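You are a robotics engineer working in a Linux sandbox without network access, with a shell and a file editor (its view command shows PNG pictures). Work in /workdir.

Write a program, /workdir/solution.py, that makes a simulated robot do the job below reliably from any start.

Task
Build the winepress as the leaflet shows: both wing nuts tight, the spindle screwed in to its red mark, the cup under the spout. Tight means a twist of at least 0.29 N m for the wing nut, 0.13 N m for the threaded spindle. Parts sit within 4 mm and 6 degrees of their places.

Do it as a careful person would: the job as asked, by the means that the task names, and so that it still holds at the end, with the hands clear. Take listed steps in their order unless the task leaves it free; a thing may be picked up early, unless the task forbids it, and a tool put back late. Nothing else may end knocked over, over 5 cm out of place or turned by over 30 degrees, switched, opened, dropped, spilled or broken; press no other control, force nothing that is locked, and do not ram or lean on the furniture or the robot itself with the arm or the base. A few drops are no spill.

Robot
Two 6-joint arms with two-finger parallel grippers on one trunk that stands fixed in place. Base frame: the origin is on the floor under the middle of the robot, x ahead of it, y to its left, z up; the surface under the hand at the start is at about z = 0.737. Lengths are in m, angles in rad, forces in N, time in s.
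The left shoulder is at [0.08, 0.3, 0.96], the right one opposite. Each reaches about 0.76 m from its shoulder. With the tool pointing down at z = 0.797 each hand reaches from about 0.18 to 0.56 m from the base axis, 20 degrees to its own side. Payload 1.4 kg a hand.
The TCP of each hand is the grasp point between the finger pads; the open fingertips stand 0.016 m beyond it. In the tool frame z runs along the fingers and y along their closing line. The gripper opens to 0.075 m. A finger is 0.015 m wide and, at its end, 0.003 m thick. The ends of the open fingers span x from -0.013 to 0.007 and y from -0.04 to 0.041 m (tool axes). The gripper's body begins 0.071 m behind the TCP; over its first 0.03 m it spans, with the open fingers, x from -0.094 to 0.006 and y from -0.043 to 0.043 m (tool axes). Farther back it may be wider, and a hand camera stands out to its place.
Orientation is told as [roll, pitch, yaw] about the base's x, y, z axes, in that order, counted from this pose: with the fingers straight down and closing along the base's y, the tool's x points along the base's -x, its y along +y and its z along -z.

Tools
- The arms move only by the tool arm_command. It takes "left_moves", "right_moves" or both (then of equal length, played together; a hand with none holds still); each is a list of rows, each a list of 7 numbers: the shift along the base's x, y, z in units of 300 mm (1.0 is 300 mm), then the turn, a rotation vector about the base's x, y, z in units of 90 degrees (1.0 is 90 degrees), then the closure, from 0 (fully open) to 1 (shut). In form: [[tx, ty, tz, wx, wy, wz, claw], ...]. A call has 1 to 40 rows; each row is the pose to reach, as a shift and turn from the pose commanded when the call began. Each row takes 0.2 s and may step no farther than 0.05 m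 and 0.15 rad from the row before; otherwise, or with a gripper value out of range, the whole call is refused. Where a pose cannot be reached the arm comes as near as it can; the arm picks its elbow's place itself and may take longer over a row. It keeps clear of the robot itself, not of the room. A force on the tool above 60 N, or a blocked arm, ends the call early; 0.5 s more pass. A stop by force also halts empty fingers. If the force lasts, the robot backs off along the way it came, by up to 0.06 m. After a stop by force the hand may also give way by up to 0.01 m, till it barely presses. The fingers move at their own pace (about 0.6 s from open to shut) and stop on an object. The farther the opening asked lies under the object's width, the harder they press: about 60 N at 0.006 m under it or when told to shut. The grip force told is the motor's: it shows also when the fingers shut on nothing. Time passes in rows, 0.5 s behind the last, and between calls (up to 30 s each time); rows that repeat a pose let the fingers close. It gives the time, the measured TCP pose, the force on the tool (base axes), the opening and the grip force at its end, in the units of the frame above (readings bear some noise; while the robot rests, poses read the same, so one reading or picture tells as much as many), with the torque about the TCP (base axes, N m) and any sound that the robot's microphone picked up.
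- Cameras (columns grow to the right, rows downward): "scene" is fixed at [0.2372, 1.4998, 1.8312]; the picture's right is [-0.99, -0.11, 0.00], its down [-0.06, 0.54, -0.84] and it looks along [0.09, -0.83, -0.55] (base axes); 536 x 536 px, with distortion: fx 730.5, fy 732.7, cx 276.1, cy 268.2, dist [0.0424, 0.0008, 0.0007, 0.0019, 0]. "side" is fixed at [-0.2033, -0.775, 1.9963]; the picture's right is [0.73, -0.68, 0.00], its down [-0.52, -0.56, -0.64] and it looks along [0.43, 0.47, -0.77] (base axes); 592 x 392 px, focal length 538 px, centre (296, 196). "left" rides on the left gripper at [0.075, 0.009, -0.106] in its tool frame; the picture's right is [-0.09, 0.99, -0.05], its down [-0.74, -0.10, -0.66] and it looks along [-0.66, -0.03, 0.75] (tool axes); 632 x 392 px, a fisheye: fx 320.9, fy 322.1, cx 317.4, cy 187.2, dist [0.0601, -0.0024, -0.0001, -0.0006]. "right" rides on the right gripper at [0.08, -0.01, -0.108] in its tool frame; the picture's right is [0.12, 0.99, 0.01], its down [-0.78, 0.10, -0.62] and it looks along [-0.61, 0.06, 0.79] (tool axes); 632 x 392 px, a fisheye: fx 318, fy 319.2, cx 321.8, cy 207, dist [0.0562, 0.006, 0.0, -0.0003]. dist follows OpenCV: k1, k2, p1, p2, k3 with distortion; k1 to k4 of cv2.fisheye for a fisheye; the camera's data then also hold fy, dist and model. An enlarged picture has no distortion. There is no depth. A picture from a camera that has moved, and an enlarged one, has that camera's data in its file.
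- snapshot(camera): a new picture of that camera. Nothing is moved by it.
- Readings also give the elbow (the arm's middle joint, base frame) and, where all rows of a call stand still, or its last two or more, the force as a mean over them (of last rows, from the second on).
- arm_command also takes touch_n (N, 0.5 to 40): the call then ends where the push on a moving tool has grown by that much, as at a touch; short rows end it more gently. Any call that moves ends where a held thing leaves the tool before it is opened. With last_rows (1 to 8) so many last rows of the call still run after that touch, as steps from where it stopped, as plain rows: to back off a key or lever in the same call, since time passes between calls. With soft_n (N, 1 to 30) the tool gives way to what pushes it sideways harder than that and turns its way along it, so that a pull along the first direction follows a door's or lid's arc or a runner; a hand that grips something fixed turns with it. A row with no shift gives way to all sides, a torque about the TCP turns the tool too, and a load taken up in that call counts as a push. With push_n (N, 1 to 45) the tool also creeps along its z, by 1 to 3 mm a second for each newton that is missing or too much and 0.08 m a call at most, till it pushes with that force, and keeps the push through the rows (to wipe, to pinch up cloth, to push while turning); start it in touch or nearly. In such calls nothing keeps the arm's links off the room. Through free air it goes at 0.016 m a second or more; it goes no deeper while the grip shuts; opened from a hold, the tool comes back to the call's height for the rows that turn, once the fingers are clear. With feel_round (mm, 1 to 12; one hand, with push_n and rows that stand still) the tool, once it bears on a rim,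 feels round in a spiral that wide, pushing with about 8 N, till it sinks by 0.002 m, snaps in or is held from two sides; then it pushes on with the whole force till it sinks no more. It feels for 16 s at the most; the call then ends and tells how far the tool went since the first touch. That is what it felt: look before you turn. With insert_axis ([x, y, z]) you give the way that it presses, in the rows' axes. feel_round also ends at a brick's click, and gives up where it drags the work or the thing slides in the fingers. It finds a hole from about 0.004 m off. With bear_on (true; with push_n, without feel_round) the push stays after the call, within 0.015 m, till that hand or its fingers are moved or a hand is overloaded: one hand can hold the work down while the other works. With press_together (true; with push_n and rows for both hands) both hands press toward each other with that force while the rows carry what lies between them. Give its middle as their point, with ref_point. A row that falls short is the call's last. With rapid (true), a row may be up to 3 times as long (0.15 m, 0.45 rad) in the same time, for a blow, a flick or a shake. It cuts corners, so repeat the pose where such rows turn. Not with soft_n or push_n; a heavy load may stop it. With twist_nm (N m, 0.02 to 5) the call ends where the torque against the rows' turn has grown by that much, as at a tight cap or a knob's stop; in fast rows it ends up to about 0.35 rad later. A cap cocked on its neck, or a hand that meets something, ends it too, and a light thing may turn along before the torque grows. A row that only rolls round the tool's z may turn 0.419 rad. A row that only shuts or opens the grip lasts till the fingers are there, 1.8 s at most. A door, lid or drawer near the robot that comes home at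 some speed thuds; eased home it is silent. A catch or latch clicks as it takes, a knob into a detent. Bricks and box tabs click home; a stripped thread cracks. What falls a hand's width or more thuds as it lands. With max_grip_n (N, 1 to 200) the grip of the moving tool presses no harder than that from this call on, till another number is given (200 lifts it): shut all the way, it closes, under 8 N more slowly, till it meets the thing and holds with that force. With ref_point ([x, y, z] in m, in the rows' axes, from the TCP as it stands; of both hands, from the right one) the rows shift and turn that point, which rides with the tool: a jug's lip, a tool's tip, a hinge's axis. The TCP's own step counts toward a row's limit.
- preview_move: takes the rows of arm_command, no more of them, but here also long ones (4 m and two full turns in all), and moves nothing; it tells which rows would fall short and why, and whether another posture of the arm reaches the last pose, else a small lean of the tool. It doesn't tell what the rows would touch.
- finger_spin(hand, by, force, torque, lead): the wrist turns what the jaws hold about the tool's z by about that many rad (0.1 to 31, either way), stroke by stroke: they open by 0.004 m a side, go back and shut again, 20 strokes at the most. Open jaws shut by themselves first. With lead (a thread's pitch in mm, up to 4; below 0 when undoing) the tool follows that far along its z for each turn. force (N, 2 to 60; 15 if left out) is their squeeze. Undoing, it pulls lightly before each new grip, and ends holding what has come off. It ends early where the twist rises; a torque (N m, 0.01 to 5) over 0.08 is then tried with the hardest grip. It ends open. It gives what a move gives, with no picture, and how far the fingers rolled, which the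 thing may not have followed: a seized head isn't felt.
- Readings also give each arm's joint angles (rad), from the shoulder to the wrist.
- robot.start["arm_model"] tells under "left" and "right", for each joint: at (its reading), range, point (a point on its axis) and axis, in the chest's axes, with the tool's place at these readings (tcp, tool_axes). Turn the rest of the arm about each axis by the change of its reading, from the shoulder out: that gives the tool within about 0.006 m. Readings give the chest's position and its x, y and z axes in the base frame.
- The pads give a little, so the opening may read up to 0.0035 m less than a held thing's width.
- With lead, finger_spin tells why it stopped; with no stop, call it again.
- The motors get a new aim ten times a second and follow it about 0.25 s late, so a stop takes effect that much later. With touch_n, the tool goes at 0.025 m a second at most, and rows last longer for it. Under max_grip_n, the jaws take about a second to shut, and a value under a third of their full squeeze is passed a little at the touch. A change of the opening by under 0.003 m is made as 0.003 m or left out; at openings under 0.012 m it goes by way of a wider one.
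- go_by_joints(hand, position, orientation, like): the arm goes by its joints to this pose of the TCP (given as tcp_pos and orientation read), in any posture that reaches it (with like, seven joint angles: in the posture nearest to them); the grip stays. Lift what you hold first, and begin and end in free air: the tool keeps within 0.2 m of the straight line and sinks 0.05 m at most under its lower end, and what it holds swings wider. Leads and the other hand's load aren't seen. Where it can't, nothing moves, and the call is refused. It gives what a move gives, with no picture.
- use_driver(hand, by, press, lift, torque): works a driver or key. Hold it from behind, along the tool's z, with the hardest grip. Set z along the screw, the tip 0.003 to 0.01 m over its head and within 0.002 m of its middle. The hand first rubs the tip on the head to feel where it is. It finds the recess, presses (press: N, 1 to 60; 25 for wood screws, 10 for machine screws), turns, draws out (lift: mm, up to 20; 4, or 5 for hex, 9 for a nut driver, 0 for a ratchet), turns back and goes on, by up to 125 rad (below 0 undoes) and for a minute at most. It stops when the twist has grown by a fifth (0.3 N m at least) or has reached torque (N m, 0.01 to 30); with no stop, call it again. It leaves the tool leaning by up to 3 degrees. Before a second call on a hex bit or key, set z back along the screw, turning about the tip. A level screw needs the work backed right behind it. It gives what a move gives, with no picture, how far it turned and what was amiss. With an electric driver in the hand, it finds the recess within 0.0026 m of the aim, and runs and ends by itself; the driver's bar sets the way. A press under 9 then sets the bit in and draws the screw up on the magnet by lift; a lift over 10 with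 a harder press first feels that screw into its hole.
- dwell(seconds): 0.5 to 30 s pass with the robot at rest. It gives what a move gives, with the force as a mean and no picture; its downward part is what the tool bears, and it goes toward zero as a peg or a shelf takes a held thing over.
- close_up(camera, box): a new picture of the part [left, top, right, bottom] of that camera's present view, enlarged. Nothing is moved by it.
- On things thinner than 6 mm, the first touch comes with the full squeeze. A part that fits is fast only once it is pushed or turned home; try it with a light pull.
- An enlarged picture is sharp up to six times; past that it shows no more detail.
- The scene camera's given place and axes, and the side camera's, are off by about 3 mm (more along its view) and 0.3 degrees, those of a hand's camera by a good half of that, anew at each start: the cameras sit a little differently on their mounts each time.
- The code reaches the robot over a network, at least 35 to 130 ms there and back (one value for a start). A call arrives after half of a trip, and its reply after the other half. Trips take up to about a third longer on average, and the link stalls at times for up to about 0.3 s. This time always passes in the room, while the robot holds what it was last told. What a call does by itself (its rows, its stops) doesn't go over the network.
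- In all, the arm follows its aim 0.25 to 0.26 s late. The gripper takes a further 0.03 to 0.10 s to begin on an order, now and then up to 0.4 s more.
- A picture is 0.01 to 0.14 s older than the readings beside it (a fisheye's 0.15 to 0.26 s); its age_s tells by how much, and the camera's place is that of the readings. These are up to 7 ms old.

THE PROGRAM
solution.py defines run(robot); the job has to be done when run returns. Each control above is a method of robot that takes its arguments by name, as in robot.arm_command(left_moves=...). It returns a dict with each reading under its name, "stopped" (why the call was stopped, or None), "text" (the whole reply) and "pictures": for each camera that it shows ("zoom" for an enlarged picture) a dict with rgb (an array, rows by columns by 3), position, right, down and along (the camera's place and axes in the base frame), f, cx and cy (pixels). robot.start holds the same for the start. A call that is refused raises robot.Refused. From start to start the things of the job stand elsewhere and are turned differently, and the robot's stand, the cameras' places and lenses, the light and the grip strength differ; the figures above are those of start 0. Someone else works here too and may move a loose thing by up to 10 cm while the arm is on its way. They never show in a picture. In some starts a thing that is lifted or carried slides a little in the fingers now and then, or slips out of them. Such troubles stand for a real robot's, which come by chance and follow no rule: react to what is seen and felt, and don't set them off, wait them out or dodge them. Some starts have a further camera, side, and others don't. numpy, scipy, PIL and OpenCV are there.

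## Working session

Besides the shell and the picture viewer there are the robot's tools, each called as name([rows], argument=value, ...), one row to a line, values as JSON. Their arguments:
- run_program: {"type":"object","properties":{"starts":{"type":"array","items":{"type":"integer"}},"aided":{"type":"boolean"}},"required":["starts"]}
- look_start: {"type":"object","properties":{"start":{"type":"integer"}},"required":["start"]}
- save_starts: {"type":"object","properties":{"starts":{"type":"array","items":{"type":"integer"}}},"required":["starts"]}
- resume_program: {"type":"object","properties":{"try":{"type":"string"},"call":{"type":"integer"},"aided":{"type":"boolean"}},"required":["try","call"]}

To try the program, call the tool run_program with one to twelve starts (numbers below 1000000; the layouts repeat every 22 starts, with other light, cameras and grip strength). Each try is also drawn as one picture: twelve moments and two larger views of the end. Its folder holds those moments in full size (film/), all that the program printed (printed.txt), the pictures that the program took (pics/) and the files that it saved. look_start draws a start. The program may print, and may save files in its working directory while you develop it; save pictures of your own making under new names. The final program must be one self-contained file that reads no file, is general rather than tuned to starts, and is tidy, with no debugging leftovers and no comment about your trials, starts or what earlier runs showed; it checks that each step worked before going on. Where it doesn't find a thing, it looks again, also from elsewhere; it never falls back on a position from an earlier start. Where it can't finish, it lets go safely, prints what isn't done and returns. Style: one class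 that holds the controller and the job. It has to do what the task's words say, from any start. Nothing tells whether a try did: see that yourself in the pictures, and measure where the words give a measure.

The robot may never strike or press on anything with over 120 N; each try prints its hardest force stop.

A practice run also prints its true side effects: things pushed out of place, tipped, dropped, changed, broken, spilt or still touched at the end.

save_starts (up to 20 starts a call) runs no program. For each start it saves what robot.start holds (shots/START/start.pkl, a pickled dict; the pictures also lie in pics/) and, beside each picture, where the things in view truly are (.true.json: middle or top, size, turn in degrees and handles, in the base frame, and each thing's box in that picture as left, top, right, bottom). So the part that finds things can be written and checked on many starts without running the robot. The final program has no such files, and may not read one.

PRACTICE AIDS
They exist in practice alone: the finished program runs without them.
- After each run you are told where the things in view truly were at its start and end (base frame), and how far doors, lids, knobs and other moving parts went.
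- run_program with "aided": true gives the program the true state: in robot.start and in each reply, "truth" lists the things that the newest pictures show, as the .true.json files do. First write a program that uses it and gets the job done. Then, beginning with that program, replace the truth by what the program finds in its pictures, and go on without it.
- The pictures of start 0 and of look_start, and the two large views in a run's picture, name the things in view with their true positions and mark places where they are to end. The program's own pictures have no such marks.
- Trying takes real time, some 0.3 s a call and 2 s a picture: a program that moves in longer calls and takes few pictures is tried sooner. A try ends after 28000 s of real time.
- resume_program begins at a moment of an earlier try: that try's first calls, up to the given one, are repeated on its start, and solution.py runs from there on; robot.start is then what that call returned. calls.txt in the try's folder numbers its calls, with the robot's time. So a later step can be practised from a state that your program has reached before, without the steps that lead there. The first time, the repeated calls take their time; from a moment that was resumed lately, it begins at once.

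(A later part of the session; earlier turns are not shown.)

```bash
cd /workdir && cat src/40_arm.py src/45_grips.py src/50_motion.py
```

```text
# ---------------------------------------------------------------- one arm

TOOL_DOWN = np.diag([-1.0, 1.0, -1.0])
FULL_OPENING = 0.075


def tool_pose(at, azimuth, tilt):
    """A tool pose with a level closing line; the fingers lean from straight down toward the azimuth."""
    return pose(at, rot(azimuth * UP) @ rot([0, -tilt, 0]) @ TOOL_DOWN)


def claw_for(opening):
    return float(np.clip(1 - opening / FULL_OPENING, 0, 1))


def camera_pose(picture):
    axes = np.c_[picture["right"], picture["down"], picture["along"]]
    return pose(picture["position"], Rotation.from_matrix(axes).as_matrix())


class Arm:
    """Kinematics of an arm, and a running estimate of how its true hand differs from the readings.

    Joint angles are (swing, shoulder, elbow, wrist pitch, wrist yaw, roll) as read, signed alike for both arms.
    The errors are the joints' backlash (6), their offsets (6), their sag (3), a shift of the whole arm (3) and
    the shift and turn of the camera on its bracket (6)."""

    LEAD, UPPER, FORE, CRANK, WRIST = 0.02, 0.264, 0.2523, 0.2402, 0.074
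    TOOL = np.array([0.044, 0.0, 0.1662])
    HOME = np.array([0.0, 0.47, 1.615, 1.057, 0.0, 0.0])  # here the offsets leave the TCP's place true
    PLAY = np.array([0.0022, 0.0022, 0.0015, 0.004, 0.006, 0.006])

    def __init__(self, name, start):
        self.name, self.side = name, 1 if name == "left" else -1
        model = start["arm_model"][name]
        self.base = np.array(start["chest position"]) + [*model["point"][0][:2], model["point"][1][2]]
        self.limits = np.delete(np.array(model["range"]), 2, 0) - np.array([0, 0, 0, 0, PI / 2, 0])[:, None]
        self.limits[0], self.limits[2, 0] = (-1.9, 1.9), self.CRANK + 0.12
        self.home = self.forward(self.HOME)
        self.home_motion = self.home[:3, :3] @ self.motions(self.HOME)[:3]
        self.errors = np.r_[np.zeros(12), 0.0015, 0.004, 0.015, np.zeros(9)]
        self.doubt = np.diag(np.r_[self.PLAY, 0.007, 0.004, 0.018, 0.06, 0.025, 0.045, 0.003, 0.004, 0.01,
                                   0.001, 0.001, 0.002, [0.001] * 3, [0.003] * 3] ** 2)
        self.hand, self.held, self.grip = Body("hand", gripper_shape(75)), None, None
        self.aim, self.claw = self.reading(start), 0.0
        self.joints = self.inverse(self.aim)
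        self.mount = inv(self.aim) @ camera_pose(start["pictures"][name])
        self.camera = View(start["pictures"][name], self.hand, self.mount)
        self.update(start)

    def reading(self, reply):
        axes = Rotation.from_euler("xyz", reply[self.name + "_orientation"]).as_matrix() @ TOOL_DOWN
        return pose(reply[self.name + "_tcp_pos"], axes)

    def links(self, joints):
        """Shoulder, elbow, pitch joint and wrist centre; the wrist's axes; the tool's pose."""
        swing, shoulder, elbow, pitch, yaw, roll = joints
        out = np.array([math.cos(swing), math.sin(swing), 0])
        points = [self.base + self.LEAD * out]
        for length, angle in ((self.UPPER, shoulder), (self.FORE, shoulder + elbow - self.CRANK),
                              (self.WRIST, shoulder + elbow + pitch)):
            points.append(points[-1] + length * (math.sin(angle) * out + math.cos(angle) * UP))
        wrist = rot(swing * UP) @ rot([0, shoulder + elbow + pitch, 0])
        axes = wrist @ rot([yaw, 0, 0]) @ rot(roll * UP)
        return points, wrist, pose(points[-1] + axes @ self.TOOL, axes)

    def forward(self, joints):
        """The tool's pose as it is read."""
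        return self.links(joints)[2]

    def inverse(self, tool):
        """Joint angles for a tool pose as it is read, whatever the limits; if it is too far, the elbow bends back."""
        centre = tool[:3, 3] - tool[:3, :3] @ self.TOOL - self.base
        swing = heading(centre)
        axes = rot(-swing * UP) @ tool[:3, :3]
        lean = math.atan2(axes[0, 2], axes[2, 2]) % (2 * PI)
        out = norm(centre[:2]) - self.LEAD - self.WRIST * math.sin(lean)
        high = centre[2] - self.WRIST * math.cos(lean)
        cosine = (out ** 2 + high ** 2 - self.UPPER ** 2 - self.FORE ** 2) / (2 * self.UPPER * self.FORE)
        bend = math.acos(max(-1.0, cosine)) if cosine < 1 else 1 - cosine
        shoulder = math.atan2(out, high) - math.atan2(self.FORE * math.sin(bend), self.UPPER + self.FORE * math.cos(bend))
        return np.array([swing, shoulder, bend + self.CRANK, lean - shoulder - bend - self.CRANK,
                         -math.asin(max(-1.0, min(1.0, axes[1, 2]))), math.atan2(axes[1, 0], axes[1, 1])])

    def slack(self, joints):
        """How far the joints are from their limits; negative if the pose is out of reach."""
        return min((joints - self.limits[:, 0]).min(), (self.limits[:, 1] - joints).min())

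    def levers(self, joints):
        """How much of its greatest load shoulder, elbow and wrist pitch each bear."""
        angles = np.cumsum(joints[1:4]) - [0, self.CRANK, 0]
        lengths = [self.UPPER, self.FORE, self.WRIST + 0.04 * math.cos(joints[4])]
        return np.cumsum((lengths * np.sin(angles))[::-1])[::-1] / [0.4, 0.3, 0.11]

    def joint_errors(self, joints):
        return self.errors[:6] + self.errors[6:12] + np.r_[0, self.errors[12:15] * self.levers(joints), 0, 0]

    def place(self, joints):
        """Where the hand truly is at these joint angles."""
        return shifted(self.forward(joints + self.joint_errors(joints)), self.shift) @ self.bracket

    def solve(self, true_pose):
        """The joint angles at which the hand truly is at this pose."""
        joints = self.inverse(shifted(true_pose @ inv(self.bracket), -self.shift))
        return joints - self.joint_errors(joints - self.errors[6:12])

    def aim_for(self, true_pose):
        """The command that takes the hand to this pose."""
        return self.forward(np.clip(self.solve(true_pose), *self.limits.T))

    def motions(self, joints):
        """How each joint shifts and turns the hand, in the hand's axes."""
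        points, wrist, tool = self.links(joints)
        axes = np.array([UP, wrist[:, 1], wrist[:, 1], wrist[:, 1], wrist[:, 0], tool[:3, 2]])
        arms = tool[:3, 3] - np.array([self.base, *points, points[3]])
        return np.r_[tool[:3, :3].T @ np.cross(axes, arms).T, tool[:3, :3].T @ axes.T]

    def influence(self, joints):
        """How each of the errors shifts and turns the hand, in the hand's axes."""
        truly = joints + self.joint_errors(joints)
        motions, shifts = self.motions(truly), np.r_[self.forward(truly)[:3, :3].T, np.zeros((3, 3))]
        return np.c_[motions, motions - shifts @ self.home_motion, motions[:, 1:4] * self.levers(joints), shifts, np.eye(6)]

    def hand_doubt(self):
        influence = self.influence(self.joints)
        return influence @ self.doubt @ influence.T

    def believe(self, errors, doubt):
        self.errors, self.doubt = errors, (doubt + doubt.T) / 2
        self.shift = errors[15:18] + (self.home - self.forward(self.HOME + errors[6:12]))[:3, 3]
        self.bracket = nudged(np.eye(4), errors[18:])
        self.hand.local = self.place(self.joints)

    def loosen(self, kept):
        """Forgets all but a part of what is known about the backlash."""
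        keep = np.r_[np.ones(6) * kept, np.ones(18)]
        fresh = np.diag((1 - keep ** 2) * np.r_[self.PLAY, np.zeros(18)] ** 2)
        self.believe(self.errors * keep, self.doubt * np.outer(keep, keep) + fresh)

    def update(self, reply):
        """Takes in the readings of a reply."""
        self.opening, self.force = reply[self.name + "_width"], np.array(reply[self.name + "_wrist_force"])
        self.hand.shape = gripper_shape(max(0, round(self.opening / MM)))
        self.stand_at(self.reading(reply))

    def stand_at(self, read):
        before, self.read, self.joints = self.joints, read, self.inverse(read)
        self.loosen(0.97 * np.exp(-np.abs(self.joints - before) / 0.25))

    def learn(self, seen_pose, noise=0.0, left=0.0):
        """Takes in the hand's pose as seen: either a measurement and its noise, or an estimate and the doubt left."""
        doubt = self.hand_doubt() + noise
        gain = self.doubt @ self.influence(self.joints).T @ np.linalg.inv(doubt)
        self.believe(self.errors + gain @ offset(self.place(self.joints), seen_pose),
                     self.doubt - gain @ (doubt - left) @ gain.T)

    def paced(self, corners):
        """Joint angles along straight lines through the corners, a row apart, starting and ending gently."""
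        fine = np.vstack([np.linspace(first, last, 7) for first, last in zip(corners, corners[1:])])
        tools = [self.forward(joints) for joints in fine]
        steps = np.array([offset(first, last) for first, last in zip(tools, tools[1:])])
        rows = np.r_[0, np.cumsum(np.maximum(norm(steps[:, :3], axis=1) / 0.036, norm(steps[:, 3:], axis=1) / 0.125))]
        marks = np.r_[0, np.cumsum([0.5] + [1] * int(rows[-1]) + [0.5])]
        return list(np.array([np.interp(marks / marks[-1] * rows[-1], rows, column) for column in fine.T]).T)

    def balls(self, joints, opening, load=None):
        """Balls (x, y, z, radius) that fill the arm from the elbow on, the gripper, its camera and its load."""
        (_, elbow, pitch, centre), wrist, tool = self.links(joints + self.joint_errors(joints))
        stalk = np.linspace([-0.012, 0, -0.12], self.mount[:3, 3] - 0.011 * self.mount[:3, 2], 9)
        hand = np.r_[gripper_balls(round(opening / MM)), np.c_[stalk, [0.007] * 8 + [0.017]]]
        if load is not None:
            hand = np.r_[hand, np.c_[load, np.zeros(len(load))]]
        links = np.r_[np.linspace(elbow, pitch, 6), [centre - 0.06 * wrist[:, 0], (pitch + centre) / 2 - 0.04 * wrist[:, 0]]]
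        middles = np.r_[carry(tool @ self.bracket, hand[:, :3]), links] + self.shift
        return np.c_[middles, np.r_[hand[:, 3], [0.055, 0.055] + [0.042] * 6]]

    def apart(self, balls, joints=None):
        """How near each set of balls comes to this arm."""
        own = self.balls(self.joints if joints is None else joints, self.opening)
        return np.min([norm(balls[..., :3] - ball[:3], axis=-1) - balls[..., 3] - ball[3]
                       for ball in np.r_[own[:2], own[own[:, 3] > 0.01]]], (0, -1))
# ---------------------------------------------------------------- ways to hold the parts (millimetres and degrees)

class Grip:
    """A point of a part that lies between the pads, some depth from the fingers' ends, and the fingers' direction."""

    def __init__(self, at, azimuth, tilt, width, depth=8, spare=8, cost=0.0, sink=0):
        self.at, self.azimuth, self.tilt, self.width = np.array(at), azimuth, tilt, width
        self.depth, self.spare, self.cost, self.sink = depth, spare, cost, sink

    def tool(self, scale):
        """The hand's pose in the part's frame."""
        return tool_pose(self.at * scale, self.azimuth * DEG, self.tilt * DEG) @ pose((self.depth - 16) * MM * UP)

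    def opening(self, scale, spare=None):
        return min(self.width * scale + 2 * (spare or self.spare) * MM, FULL_OPENING)


def wall_grips(radius, width, angles, lowest, tilts):
    """Grips across a round wall; the fingers reach down to the lowest height."""
    return [Grip((radius * math.cos(angle * DEG), radius * math.sin(angle * DEG),
                  lowest + 8 * math.cos(tilt * DEG) + 6 * abs(math.sin(tilt * DEG))), angle + way, tilt, width)
            for angle in angles for way in (90, -90) for tilt in tilts]


TILTS = (-30, -15, 0, 15, 25, 32, 38, 43, 48, 53, 58, 64, 70)
GRIPS = {
    "foot ring": wall_grips(57.4, 22.3, range(36, 145, 18), 3.5, TILTS),
    "top ring": wall_grips(57.4, 22.1, [0], 3.5, TILTS),
    "stave": [Grip((0, 0, 65), azimuth, tilt, width, 11, 6, cost) for tilt in TILTS
              for azimuth, width, cost in ((0, 10, 0.0), (90, 26, 0.1))]
             + [Grip((-7, 0, 66), 0, tilt, 10, 7, 6, 0.4) for tilt in TILTS[6:]],
    "plate": [Grip((0, 0, 49), 0, tilt, 25.8) for tilt in TILTS],
    "beam": [Grip((0, 0, 15.5 + 5 * math.cos(tilt * DEG) + 6 * abs(math.sin(tilt * DEG))), azimuth, tilt, 26.6, 5)
             for azimuth in range(0, 180, 15) for tilt in TILTS],
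    "wing nut": [Grip((0, 0, 16.4), 90, tilt, 41.6, 0, sink=5) for tilt in (-25, 0, 25, *range(40, 150, 8))],
    "spindle": [Grip((0, 0, 45), 90, tilt, 11.7, 3, sink=5) for tilt in range(54, 140, 8)],
    "cup": [Grip((0, 0, 26), 0, tilt, 50.5, 12) for tilt in TILTS],
}

# Into how many equal turns about its axis a part's symmetry is divided.
TURNS = {"top ring": 24, "plate": 24, "cup": 24}


def symmetries(name):
    count = TURNS.get(name, 2)
    return [turn(z=2 * PI * k / count) for k in range(count)]
# ---------------------------------------------------------------- the controller and the job

class Failed(Exception):
    """A step did not come out as it should."""


class Builder:
    """Finds the parts, moves the arms and builds the press."""

    REST = np.array([0.0, 0.0, 1.66, 1.48, 0.0, 0.0])  # high above the table, the camera looking down on it

    def __init__(self, robot):
        self.robot = robot
        self.arms = [Arm(name, robot.start) for name in ("left", "right")]
        self.press = Body("press", SHAPES["press"], pose((0.55, 0, 0.737)))
        self.table = Body("table", SHAPES["table"], parent=self.press)
        self.trunk = Body("trunk", SHAPES["trunk"], pose(robot.start["chest position"]))
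        self.things, self.scale = [self.press], MM
        self.bounds = np.array([[-0.3, -0.9], [0.5, 0.9]])  # of the table top, in the press's x and y
        self.random = np.random.default_rng(0)

    # ------------------------------------------------------------ moving

    def other(self, arm):
        return self.arms[arm is self.arms[0]]

    def play(self, arm, aims, claws=None, **options):
        """Commands the arm through poses, a row each. Returns the last reply."""
        claws = [arm.claw] * len(aims) if claws is None else claws
        while len(aims):
            turns = [rotvec(aim @ inv(arm.aim)) for aim in aims[:40]]
            count = next((k + 1 for k, vector in enumerate(turns) if norm(vector) > 2.7), len(turns))
            rows = [[*(aim[:3, 3] - arm.aim[:3, 3]) / 0.3, *vector / (PI / 2), claw]
                    for aim, vector, claw in zip(aims[:count], turns, claws)]
            reply = self.robot.arm_command(**{arm.name + "_moves": np.array(rows).tolist()}, **options)
            arm.aim, arm.claw = aims[count - 1], claws[count - 1]
            arm.update(reply)
            if reply["stopped"] or f"row {count} " in reply["text"]:  # the last row fell short
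                arm.aim = arm.read.copy()
                break
            aims, claws = aims[count:], claws[count:]
        return reply

    def slide(self, arm, goal, step=0.012, **options):
        """Moves the hand straight to a pose, by about the given step a row."""
        return self.play(arm, line(arm.aim, arm.aim_for(goal), step) + [arm.aim_for(goal)], **options)

    def settle(self, arm, goal, within=1.0 * MM, tries=4):
        """Trims the command until the soft arm has really brought the hand, or what it holds, to the pose."""
        point, lever = (np.eye(4), 0.02) if arm.held is None else (arm.held.local, 0.5 * arm.held.radius)
        for attempt in range(tries + 1):
            error = offset(arm.hand.pose @ point, goal @ point)
            if math.hypot(norm(error[:3]), lever * norm(error[3:])) < within:
                break
            if attempt or norm(error[:3]) < 0.004:
                arm.aim = between(arm.aim, arm.read, 0.7)
            self.play(arm, line(arm.aim, arm.aim_for(goal), 0.002 + 0.15 * norm(error[:3])) + [arm.aim_for(goal)] * 3)

    def open(self, arm, opening):
        self.play(arm, [arm.aim] * 2, [claw_for(opening)] * 2)

    # ------------------------------------------------------------ finding ways

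    def gaps(self, balls, ignore=()):
        """How far each ball is from the things, the table, the trunk and the walls at the table's far and right ends."""
        points, radii = balls[..., :3].reshape(-1, 3), balls[..., 3].ravel()
        over = carry(inv(self.press.pose), points)[:, :2]
        gaps = np.minimum(over[:, 1] - self.bounds[0, 1], (self.bounds[1] + [0, 0.1] - over).min(1)) + 0.02
        for body in self.things + [self.table, self.trunk]:
            if body not in ignore:
                gaps = np.minimum(gaps, body.distance(points, radii + 0.03))
        return (gaps - radii).reshape(balls.shape[:-1])

    def clearance(self, arm, route):
        """For each set of joint angles: how near arm, hand and load come to anything else."""
        load = None if arm.held is None else arm.held.skin(arm.held.local)
        balls = np.array([arm.balls(joints, arm.opening, load) for joints in route])
        return np.minimum(self.gaps(balls, [arm.held]).min(1), self.other(arm).apart(balls) - 0.04).clip(None, 0.03)

    def strain(self, arm, tools, opening, ignore=()):
        """How awkward a series of hand poses is: infinite if one is out of reach or too near to something."""
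        route, slack = [], 1.0
        for tool in tools:
            route.append(arm.solve(tool))
            slack = min(slack, arm.slack(route[-1]))
            if slack < 0.04:
                return math.inf
        balls = np.array([arm.balls(joints, opening) for joints in route])
        wanted = np.clip(0.15 * norm(balls[0, :, :3] - tools[0][:3, 3], axis=1), 0.004, 0.02)
        room = min(1.0, (self.gaps(balls, ignore) / wanted).min())
        return 0.1 / slack + 0.3 / room + 0.2 * route[0][4] ** 2 if room > 0.25 else math.inf

    def escape(self, arm, joints):
        """Joint angles that lead in short steps from these into free air."""
        route, ways = [joints], unit(np.array([way for way in np.ndindex(3, 3, 3) if way != (1, 1, 1)]) - 1.0)
        room, gain = self.clearance(arm, route)[0], 1.0
        while room < 0.027 and gain > 0.0003:
            steps = [arm.inverse(shifted(arm.forward(route[-1]), 0.014 * way)) for way in ways]
            rooms = np.where([arm.slack(step) > 0.03 for step in steps], self.clearance(arm, steps), -1.0)
            gains = rooms - room + 0.002 * ways[:, 2]
            room, gain = rooms[gains.argmax()], gains.max()
            route += [steps[gains.argmax()]] * int(gain > 0)
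        return route

    def route(self, arm, goal):
        """Joint angles, a row apart, that lead clear of everything to the goal's: as far as free air goes, and the rest."""
        out, back = self.escape(arm, arm.joints), self.escape(arm, goal)[::-1]
        ends = np.array([out[-1], back[0]])
        room = self.clearance(arm, ends) - 0.003
        above = np.c_[ends[:, 0], np.tile(self.REST[1:4], (2, 1)), ends[:, 4:]]
        for attempt in range(150):
            wild = min(1.0, attempt / 25)
            vias = ends + (above - ends) * self.random.uniform(0, wild, (2, 1))
            vias[:, 1] -= self.random.uniform(0, 0.8 * wild, 2)
            vias += self.random.normal(0, 0.003 * attempt, (2, 6))
            route = arm.paced([ends[0], *np.clip(vias, *arm.limits.T), ends[1]])
            places = np.array([arm.forward(joints)[:3, 3] for joints in route])
            needed = np.min([room[end] + 0.15 * norm(places - places[end], axis=1) for end in (0, -1)], 0)
            if np.all(self.clearance(arm, route) >= np.minimum(needed, 0.025)):
                return out[1:] + route[1:], back[1:]
        raise Failed(f"no free way for the {arm.name} arm")

    def travel(self, arm, goal):
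        """Takes the arm through free air to a pose, or to a set of joint angles."""
        joints = goal if goal.ndim == 1 else arm.solve(goal)
        if arm.slack(joints) < -0.1:
            raise Failed(f"a pose is out of the {arm.name} arm's reach")
        if self.other(arm).apart(arm.balls(joints, arm.opening)) < 0.09:
            self.rest(self.other(arm), 0.7)
        for leg in filter(None, self.route(arm, np.clip(joints, *arm.limits.T))):
            aims = [arm.forward(joints) for joints in leg]
            if self.play(arm, line(arm.aim, aims[0], 0.03) + aims[1:] + aims[-1:])["stopped"]:
                raise Failed(f"the {arm.name} arm was stopped on its way")
            self.note("   leg", tw(offset(arm.read, arm.aim)))
            arm.aim = between(arm.aim, arm.read, 0.6)

    def rest(self, arm, swing=0.3):
        """Lifts the arm out of the way, swung outward by the given angle."""
        joints = self.REST + [arm.side * swing, 0, 0, 0, 0, 0]
        if norm(joints - arm.joints) > 0.1:
            self.travel(arm, joints)
```

```bash
cd /workdir && cat src/60_seeing.py src/70_handling.py
```

```text
    # ------------------------------------------------------------ finding things

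    @property
    def scene(self):
        return self.things + [self.table]

    def place_views(self, shots, reads):
        """Fits each of the survey's (arm, view) shots to the press on its own; returns the views that show it."""
        press, good = self.press, []
        shown = [len(patches(view, [press], self.scene)[0]) / norm(view.eye - press.at) for _, view in shots]
        beliefs = [(arm.errors, arm.doubt, arm.read) for arm in self.arms]
        for k in list(np.argsort(shown)[::-1]) * 2:
            arm, view = shots[k]
            if view not in good:
                arm.stand_at(reads[k])
                hand, wide = view.carrier, arm.hand_doubt() + spread(7, 1)
                hand.local = arm.hand.pose
                score = align([view], [press], hand, wide, self.scene, 9)
                if score > 0.4 and matched(fit([(view, press)], [hand], [wide], self.scene, 0.012)[0]) > 0.42:
                    good.append(view)
                    arm.learn(hand.local, spread(6, 0.7))
        for arm, (errors, doubt, read) in zip(self.arms, beliefs):
            arm.believe(errors, doubt)
            arm.stand_at(read)
        return good

    def register(self, shots):
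        """Finds the press in the survey's shots, and with it the table, the kit's size and the arms' errors."""
        views = [view for _, view in shots]
        hands = [view.carrier for view in views]
        reads = [hand.local for hand in hands]
        chart = Chart(views, self.table.at[2], [])
        chart.open = np.all(np.abs(chart.places[..., :2] - [0.52, 0]) < [0.25, 0.33], -1)
        for _, guess in chart.guesses("press", 0, MM, 8):
            self.press.local = guess
            for hand, read in zip(hands, reads):
                hand.local = read
            good = self.place_views(shots, reads)
            if len(good) >= len(views) / 2:
                break
            self.note("no press at", guess[:3, 3], len(good))
        else:
            raise Failed("the press was not found")
        joints = [arm.inverse(read) for (arm, _), read in zip(shots, reads)]
        priors = [(arm.errors.copy(), arm.doubt.copy()) for arm in self.arms]
        for reach in (0.006, 0.005, 0.003):
            rows = [np.vstack([owner.influence(angles)[:, 6:] * (owner is arm) for (owner, _), angles in zip(shots, joints)])
                    for arm in self.arms]
            doubt = block_diag(*[spread(1.2, 0.3)] * len(views)) + sum(
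                some @ prior[6:, 6:] @ some.T for some, (_, prior) in zip(rows, priors))
            back = sum(some @ (mean - arm.errors)[6:] for some, (mean, _), arm in zip(rows, priors, self.arms))
            believed = [arm.place(angles) for (arm, _), angles in zip(shots, joints)]
            outlines, _ = fit([(view, self.press) for view in good], [self.press] + hands,
                              [spread(30, [0.03, 0.03, 5]), doubt], self.scene, reach,
                              [self.press.local] + believed, np.r_[np.zeros(6), back, 0], 0.05, [self.press])
            seen = np.concatenate([offset(start, hand.local) for start, hand in zip(believed, hands)]) - back
            for arm, some, (mean, prior) in zip(self.arms, rows, priors):
                gain = prior[:, 6:] @ some.T @ np.linalg.inv(doubt + block_diag(*[spread(1, 0.2)] * len(views)))
                arm.believe(mean + gain @ seen, prior - 0.985 * gain @ some @ prior[6:])
        self.scale = self.press.scale
        self.note("press", len(good), self.press.at.round(3).tolist(), round(self.scale / MM, 3))

    def best_views(self, views, body, count=3):
        """The views that show most of a body from nearest by."""
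        shown = [len(Outline(view, body, view.sees(self.scene + [body]), 150)) / norm(view.eye - body.middle) for view in views]
        return [views[k] for k in np.argsort(shown)[::-1][:count] if shown[k] > 0.3 * max(shown)]

    def find(self, name, views, chart):
        """Looks for a part in the open cells of a chart; returns how well the best guess fits, and the part."""
        results = [(0.0, None)]
        guesses = [guess for tipped in TIPPED.get(name, [0]) for guess in chart.guesses(name, tipped, self.scale, 6)]
        for _, guess in sorted(guesses, key=lambda guess: -guess[0])[:8]:
            part = Body(name, SHAPES[name], guess, scale=self.scale)
            near, scene = self.best_views(views, part), self.scene + [part]
            colours = align(near, [part], part, level_spread(part, 5, min(25, 0.6 / part.radius)), scene, 5)
            if colours > max(0.3, results[0][0] - 0.7):
                outlines, _ = fit([(view, part) for view in near], [part], [level_spread(part, 4, 8)], scene, 0.005)
                results.append((colours + matched(outlines), part))
                results.sort(key=lambda result: -result[0])
            if results[0][0] > 1.3:
                break
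        self.note(name, *[round(r[0], 2) for r in results[:-1] if r is results[0] or norm(r[1].at - results[0][1].at) > 0.03][:2], end="; ")
        return results[0]

    def chart(self, views):
        """A chart of the table top within reach, less the things that are known."""
        chart = Chart(views, self.table.at[2], self.things)
        places = carry(inv(self.press.pose), chart.places)[..., :2]
        chart.erase(np.any((places < self.bounds[0]) | (places > self.bounds[1]), -1))
        chart.open &= np.min([norm((chart.places - arm.base)[..., :2], axis=-1) for arm in self.arms], 0) < 0.82
        for thing in self.things:
            chart.erase(chart.under(thing, 0.004))
        return chart

    def take_stock(self, views):
        """Finds the table top and all that lies on it."""
        top = carry(inv(self.press.pose), Chart(views, self.table.at[2], self.things).top())[:, :2]
        (front, right), (back, left) = np.percentile(top, [0.2, 99.8], axis=0)
        self.bounds = np.array([[front, min(right, -left)], [back, max(left, -right)]])
        self.table.shape = Shape([box("green", *self.bounds.T / MM, (-30, 0))])
        for names in (["leaflet", "full rack", "foot ring", "top ring", "beam", "plate"], ["block", "cup", "wing nut", "wing nut", "spindle"]):
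            chart = self.chart(views)
            for name in names:
                score, part = self.find(name, views, chart)
                if part:
                    self.things.append(part)
                    chart.erase(chart.under(part, 0.008))

    def true_mount(self, arm, views):
        """Corrects the camera's place on the hand by where it shows the fingers, open at the start and shut in the views."""
        fingers, start = Body("fingers"), self.robot.start
        pictures = [(start["pictures"][arm.name], start[arm.name + "_width"])] + [(view.picture, arm.opening) for view in views]
        pairs = [(View(picture, Body("camera"), arm.mount), Body("jaws", Shape(finger_solids(opening / MM)), parent=fingers))
                 for picture, opening in pictures]
        fit(pairs, [fingers], [spread(2, 0.1)], [], 0.005)
        arm.mount = inv(fingers.local) @ arm.mount
        for view in views + [arm.camera]:
            view.mount = arm.mount

    def survey(self):
        """Looks over the table with both hands' cameras."""
        for arm in self.arms:
            arm.claw = claw_for(0.004)
            self.slide(arm, shifted(arm.hand.pose, 0.07 * UP), 0.03)
            self.rest(arm, 0.4)
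        shots = []
        for arm in self.arms:
            for swing, shoulder, elbow in ((0.4, 0, 1.66), (-0.15, 0, 1.66), (-0.75, 0.1, 1.45), (-0.5, 0.65, 0.7),
                                           (0.15, 0.65, 0.75)):
                self.travel(arm, np.array([arm.side * swing, shoulder, elbow, *self.REST[3:]]))
                shots.append((arm, View(self.shoot(arm).picture, Body("hand", arm.hand.shape, arm.read), arm.mount)))
            self.rest(arm)
            self.true_mount(arm, [view for owner, view in shots if owner is arm])
        self.register(shots)
        self.take_stock([view for _, view in shots])
        rack = self.named("full rack")[0]
        rack.name, rack.shape = "rack", SHAPES["rack"]
        self.things += [Body("stave", SHAPES["stave"], pose(self.scale * np.array(place)), rack, self.scale)
                        for place in RACK_PLACES]

    def named(self, name):
        return [thing for thing in self.things if thing.name == name]

    # ------------------------------------------------------------ looking closely

    def shoot(self, arm, about=None, radius=0.0):
        """A new view from an arm's camera, enlarged to a ball about a point if one is given."""
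        if about is None:
            picture = self.robot.snapshot(camera=arm.name)["pictures"][arm.name]
        else:
            lens = arm.camera
            half = np.clip(lens.focal[0] * radius / norm(about - lens.eye), 55, 190)
            middle = np.clip(lens.project(about), half, lens.size - half)
            picture = self.robot.close_up(camera=arm.name, box=[*map(float, np.r_[middle - half, middle + half])])
            picture = picture["pictures"]["zoom"]
        return View(picture, arm.hand, arm.mount)

    def look(self, views, doubts, marks=(), reach=0.005):
        """Fits the hands, and the bodies within their doubts, to fresh views; the marks stand fast. Returns the outlines."""
        hands = [arm.hand for arm in self.arms]
        outlines, left = fit([(view, body) for view in views for body in [*doubts, *marks]], hands + list(doubts),
                             [arm.hand_doubt() for arm in self.arms] + list(doubts.values()), self.scene + hands, reach)
        for arm, block in zip(self.arms, (slice(0, 6), slice(6, 12))):
            arm.learn(arm.hand.local, left=left[block, block])
        return outlines

    def get_bearings(self, arm):
        """Finds anew where the hand is, from a full view of the press."""
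        view, wide = self.shoot(arm), arm.hand_doubt() + spread(3, 0.7)
        align([view], [self.press], arm.hand, wide, self.scene, 6)
        outlines, left = fit([(view, self.press)], [arm.hand], [wide], self.scene, 0.006)
        if matched(outlines) > 0.35:
            arm.learn(arm.hand.local, left[:6, :6])
        arm.loosen(1.0)
    # ------------------------------------------------------------ taking hold of parts

    def ways_to_hold(self, part, frames, rise, among=None):
        """For each arm and grip that can lift the part if it stands at one of the frames: the least strain, and where."""
        found, saved = {}, (part.parent, part.local)
        for frame, symmetry in itertools.product(frames, symmetries(part.name)):
            part.parent, part.local = None, frame @ symmetry
            for arm, grip in among or itertools.product(self.arms, GRIPS[part.name]):
                tool = part.local @ grip.tool(self.scale)
                strain = self.strain(arm, [shifted(tool, rise * UP), tool], grip.opening(self.scale, 3)) + grip.cost
                if strain < found.get((arm, grip), [math.inf])[0]:
                    found[arm, grip] = strain, part.local
        part.parent, part.local = saved
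        return found

    def plan(self, parts, targets, rise):
        """The easiest (arm, grip, part, its pose, goal) that takes one of the parts to one of the targets, if there is any."""
        ends, best = self.ways_to_hold(parts[0], targets, rise), (math.inf, None)
        for part in parts * bool(ends):
            for (arm, grip), (strain, frame) in self.ways_to_hold(part, [part.pose], 0.025, ends).items():
                if strain + ends[arm, grip][0] < best[0]:
                    best = strain + ends[arm, grip][0], (arm, grip, part, frame, ends[arm, grip][1])
        return best[1]

    def in_hand(self, arm, loose=1.0):
        """Covariance of the held part's pose between the fingers."""
        return spread(np.array([2, 1.5, 2]) * loose, np.array([1.5, 4, 1.5]) * loose, inv(arm.held.local) @ pose(0.008 * UP))

    def pick(self, arm, grip, part, frame):
        """Takes a part up and sees how it sits in the hand."""
        part.local = part.local @ inv(part.pose) @ frame
        tool = grip.tool(self.scale)
        back = unit(UP - (part.pose @ tool)[:3, 2])
        self.open(arm, grip.opening(self.scale))
        self.travel(arm, shifted(part.pose @ tool, 0.05 * back))
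        view = self.shoot(arm)
        align([view], [part], part, level_spread(part, 5, 6), self.scene, 5)
        if matched(self.look([view], {part: level_spread(part, 5, 5)}, [self.press]), part) < 0.4:
            raise Failed(f"the {part.name} is not where it was")
        self.settle(arm, shifted(part.pose @ tool, 0.025 * back), 2 * MM, 1)
        self.look([self.shoot(arm)], {part: level_spread(part, 2, 3)}, [self.press], 0.003)
        spare = self.table.distance(carry(part.pose @ tool, arm.hand.shape.corners * MM)).min()
        self.settle(arm, shifted(part.pose @ tool, -np.clip(spare - 0.3 * MM, 0, grip.sink * MM) * UP), 1.2 * MM, 3)
        local = inv(arm.hand.pose) @ part.pose
        self.open(arm, grip.width * self.scale - 0.01)
        self.note("closed", round(arm.opening / MM, 1), round(grip.width * self.scale / MM, 1), tw(offset(arm.hand.pose, part.pose @ tool)))
        if not -4.5 * MM < arm.opening - grip.width * self.scale < 3 * MM:
            raise Failed(f"the {part.name} is not properly between the fingers")
        part.parent, part.local, arm.held, arm.grip = arm.hand, local, part, grip
        self.slide(arm, shifted(arm.hand.pose, 0.03 * UP), 0.007)
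        outlines = self.look([self.shoot(arm)], {part: self.in_hand(arm)}, reach=0.008)
        self.note("in hand", tw(offset(np.eye(4), part.local @ tool)))
        if matched(outlines, part) < 0.3:
            raise Failed(f"the {part.name} is not seen in the hand")

    def hand_for(self, arm, frame):
        """The hand's pose that puts the held part at the frame."""
        return frame @ inv(arm.held.local)

    def release(self, arm, spare=4):
        """Lets go of the held part and backs off."""
        arm.held.attach(None)
        arm.held = None
        self.open(arm, arm.grip.opening(self.scale, spare))
        self.slide(arm, shifted(arm.hand.pose, 0.025 * unit(UP - arm.hand.pose[:3, 2])), 0.008)

    def watch(self, arm, points, tool):
        """Places the other arm's camera to see the points while this arm's hand is at the pose."""
        other, middle, best = self.other(arm), np.mean(points, 0), (-math.inf, None)
        working, now = arm.balls(arm.solve(tool), arm.opening), arm.balls(arm.joints, arm.opening)
        own = unit((tool @ arm.mount)[:3, 3] - middle)
        squint = math.atan2(-other.mount[0, 2], other.mount[2, 2]) - 20 * DEG
        poses = [other.hand.pose]
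        for azimuth, dip, far in itertools.product(range(0, 121, 15), (18, 30, 42, 54), (0.32, 0.38)):
            azimuth *= -other.side * DEG
            turned = tool_pose((0, 0, 0), azimuth, (90 - dip) * DEG - squint)
            eye = middle - far * tool_pose((0, 0, 0), azimuth, (90 - dip) * DEG)[:3, 2]
            poses.append(shifted(turned, eye - carry(turned, other.mount[:3, 3])))
        for hand in poses:
            camera, strain = hand @ other.mount, self.strain(other, [hand], other.opening)
            local, rays = carry(inv(camera), points), unit(points - camera[:3, 3])
            if strain < math.inf:
                scene = [thing for thing in self.things if thing is not arm.held] + [Body("hand", other.hand.shape, hand)]
                seen = cast(scene, camera[:3, 3], rays)[0] > norm(local, axis=1) - 0.012
                seen &= other.camera.inside(other.camera.lens(local), 15)
                seen &= np.all(norm(np.cross(rays[:, None], working[:, :3] - camera[:3, 3]), axis=-1) > working[:, 3], 1)
                joints = other.solve(hand)
                apart = min(other.apart(np.r_[working, now], joints) - 0.09,
                            self.gaps(other.balls(joints, other.opening)).min(), 0.03)
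                score = (3 * seen.mean() + norm(np.cross(own, rays[0])) - 0.3 * strain + 60 * apart
                         - 2 * norm(local[0]) + 0.5 * (hand is poses[0]))
                best = max(best, (score, hand), key=lambda entry: entry[0])
        if best[1] is not poses[0]:
            self.travel(other, best[1])
            self.get_bearings(other)

    # ------------------------------------------------------------ putting parts in place

    def inspect(self, arm, about, radius, doubts, reach=0.004):
        """Fits parts at the press to enlarged views from both hands."""
        views = [self.shoot(arm, about, radius), self.shoot(self.other(arm), about, radius)]
        marks = [self.press] + [thing for thing in self.things if thing.parent is self.press and thing not in doubts]
        return self.look(views, doubts, marks, reach)

    def line_up(self, arm, seat, height, radius, within):
        """Brings the held part, by sight, to a height over a seat."""
        part, base = arm.held, seat.parent
        for attempt in range(6):
            doubts = {part: self.in_hand(arm, 0.25 if attempt else 0.6)}
            if base is not self.press:
                doubts[base] = level_spread(base, 0.5, 0.3, 0.05)
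            self.inspect(arm, (seat.at + part.middle) / 2, radius, doubts, 0.003 if attempt else 0.006)
            goal = shifted(seat.pose, height * UP)
            error = offset(part.pose, goal)
            self.note("line up", tw(error))
            if math.hypot(*error[:2], 0.4 * error[2], 0.5 * part.radius * norm(error[3:])) < within * (1 + 0.15 * attempt):
                return
            self.settle(arm, self.hand_for(arm, goal), 0.8 * within)
```

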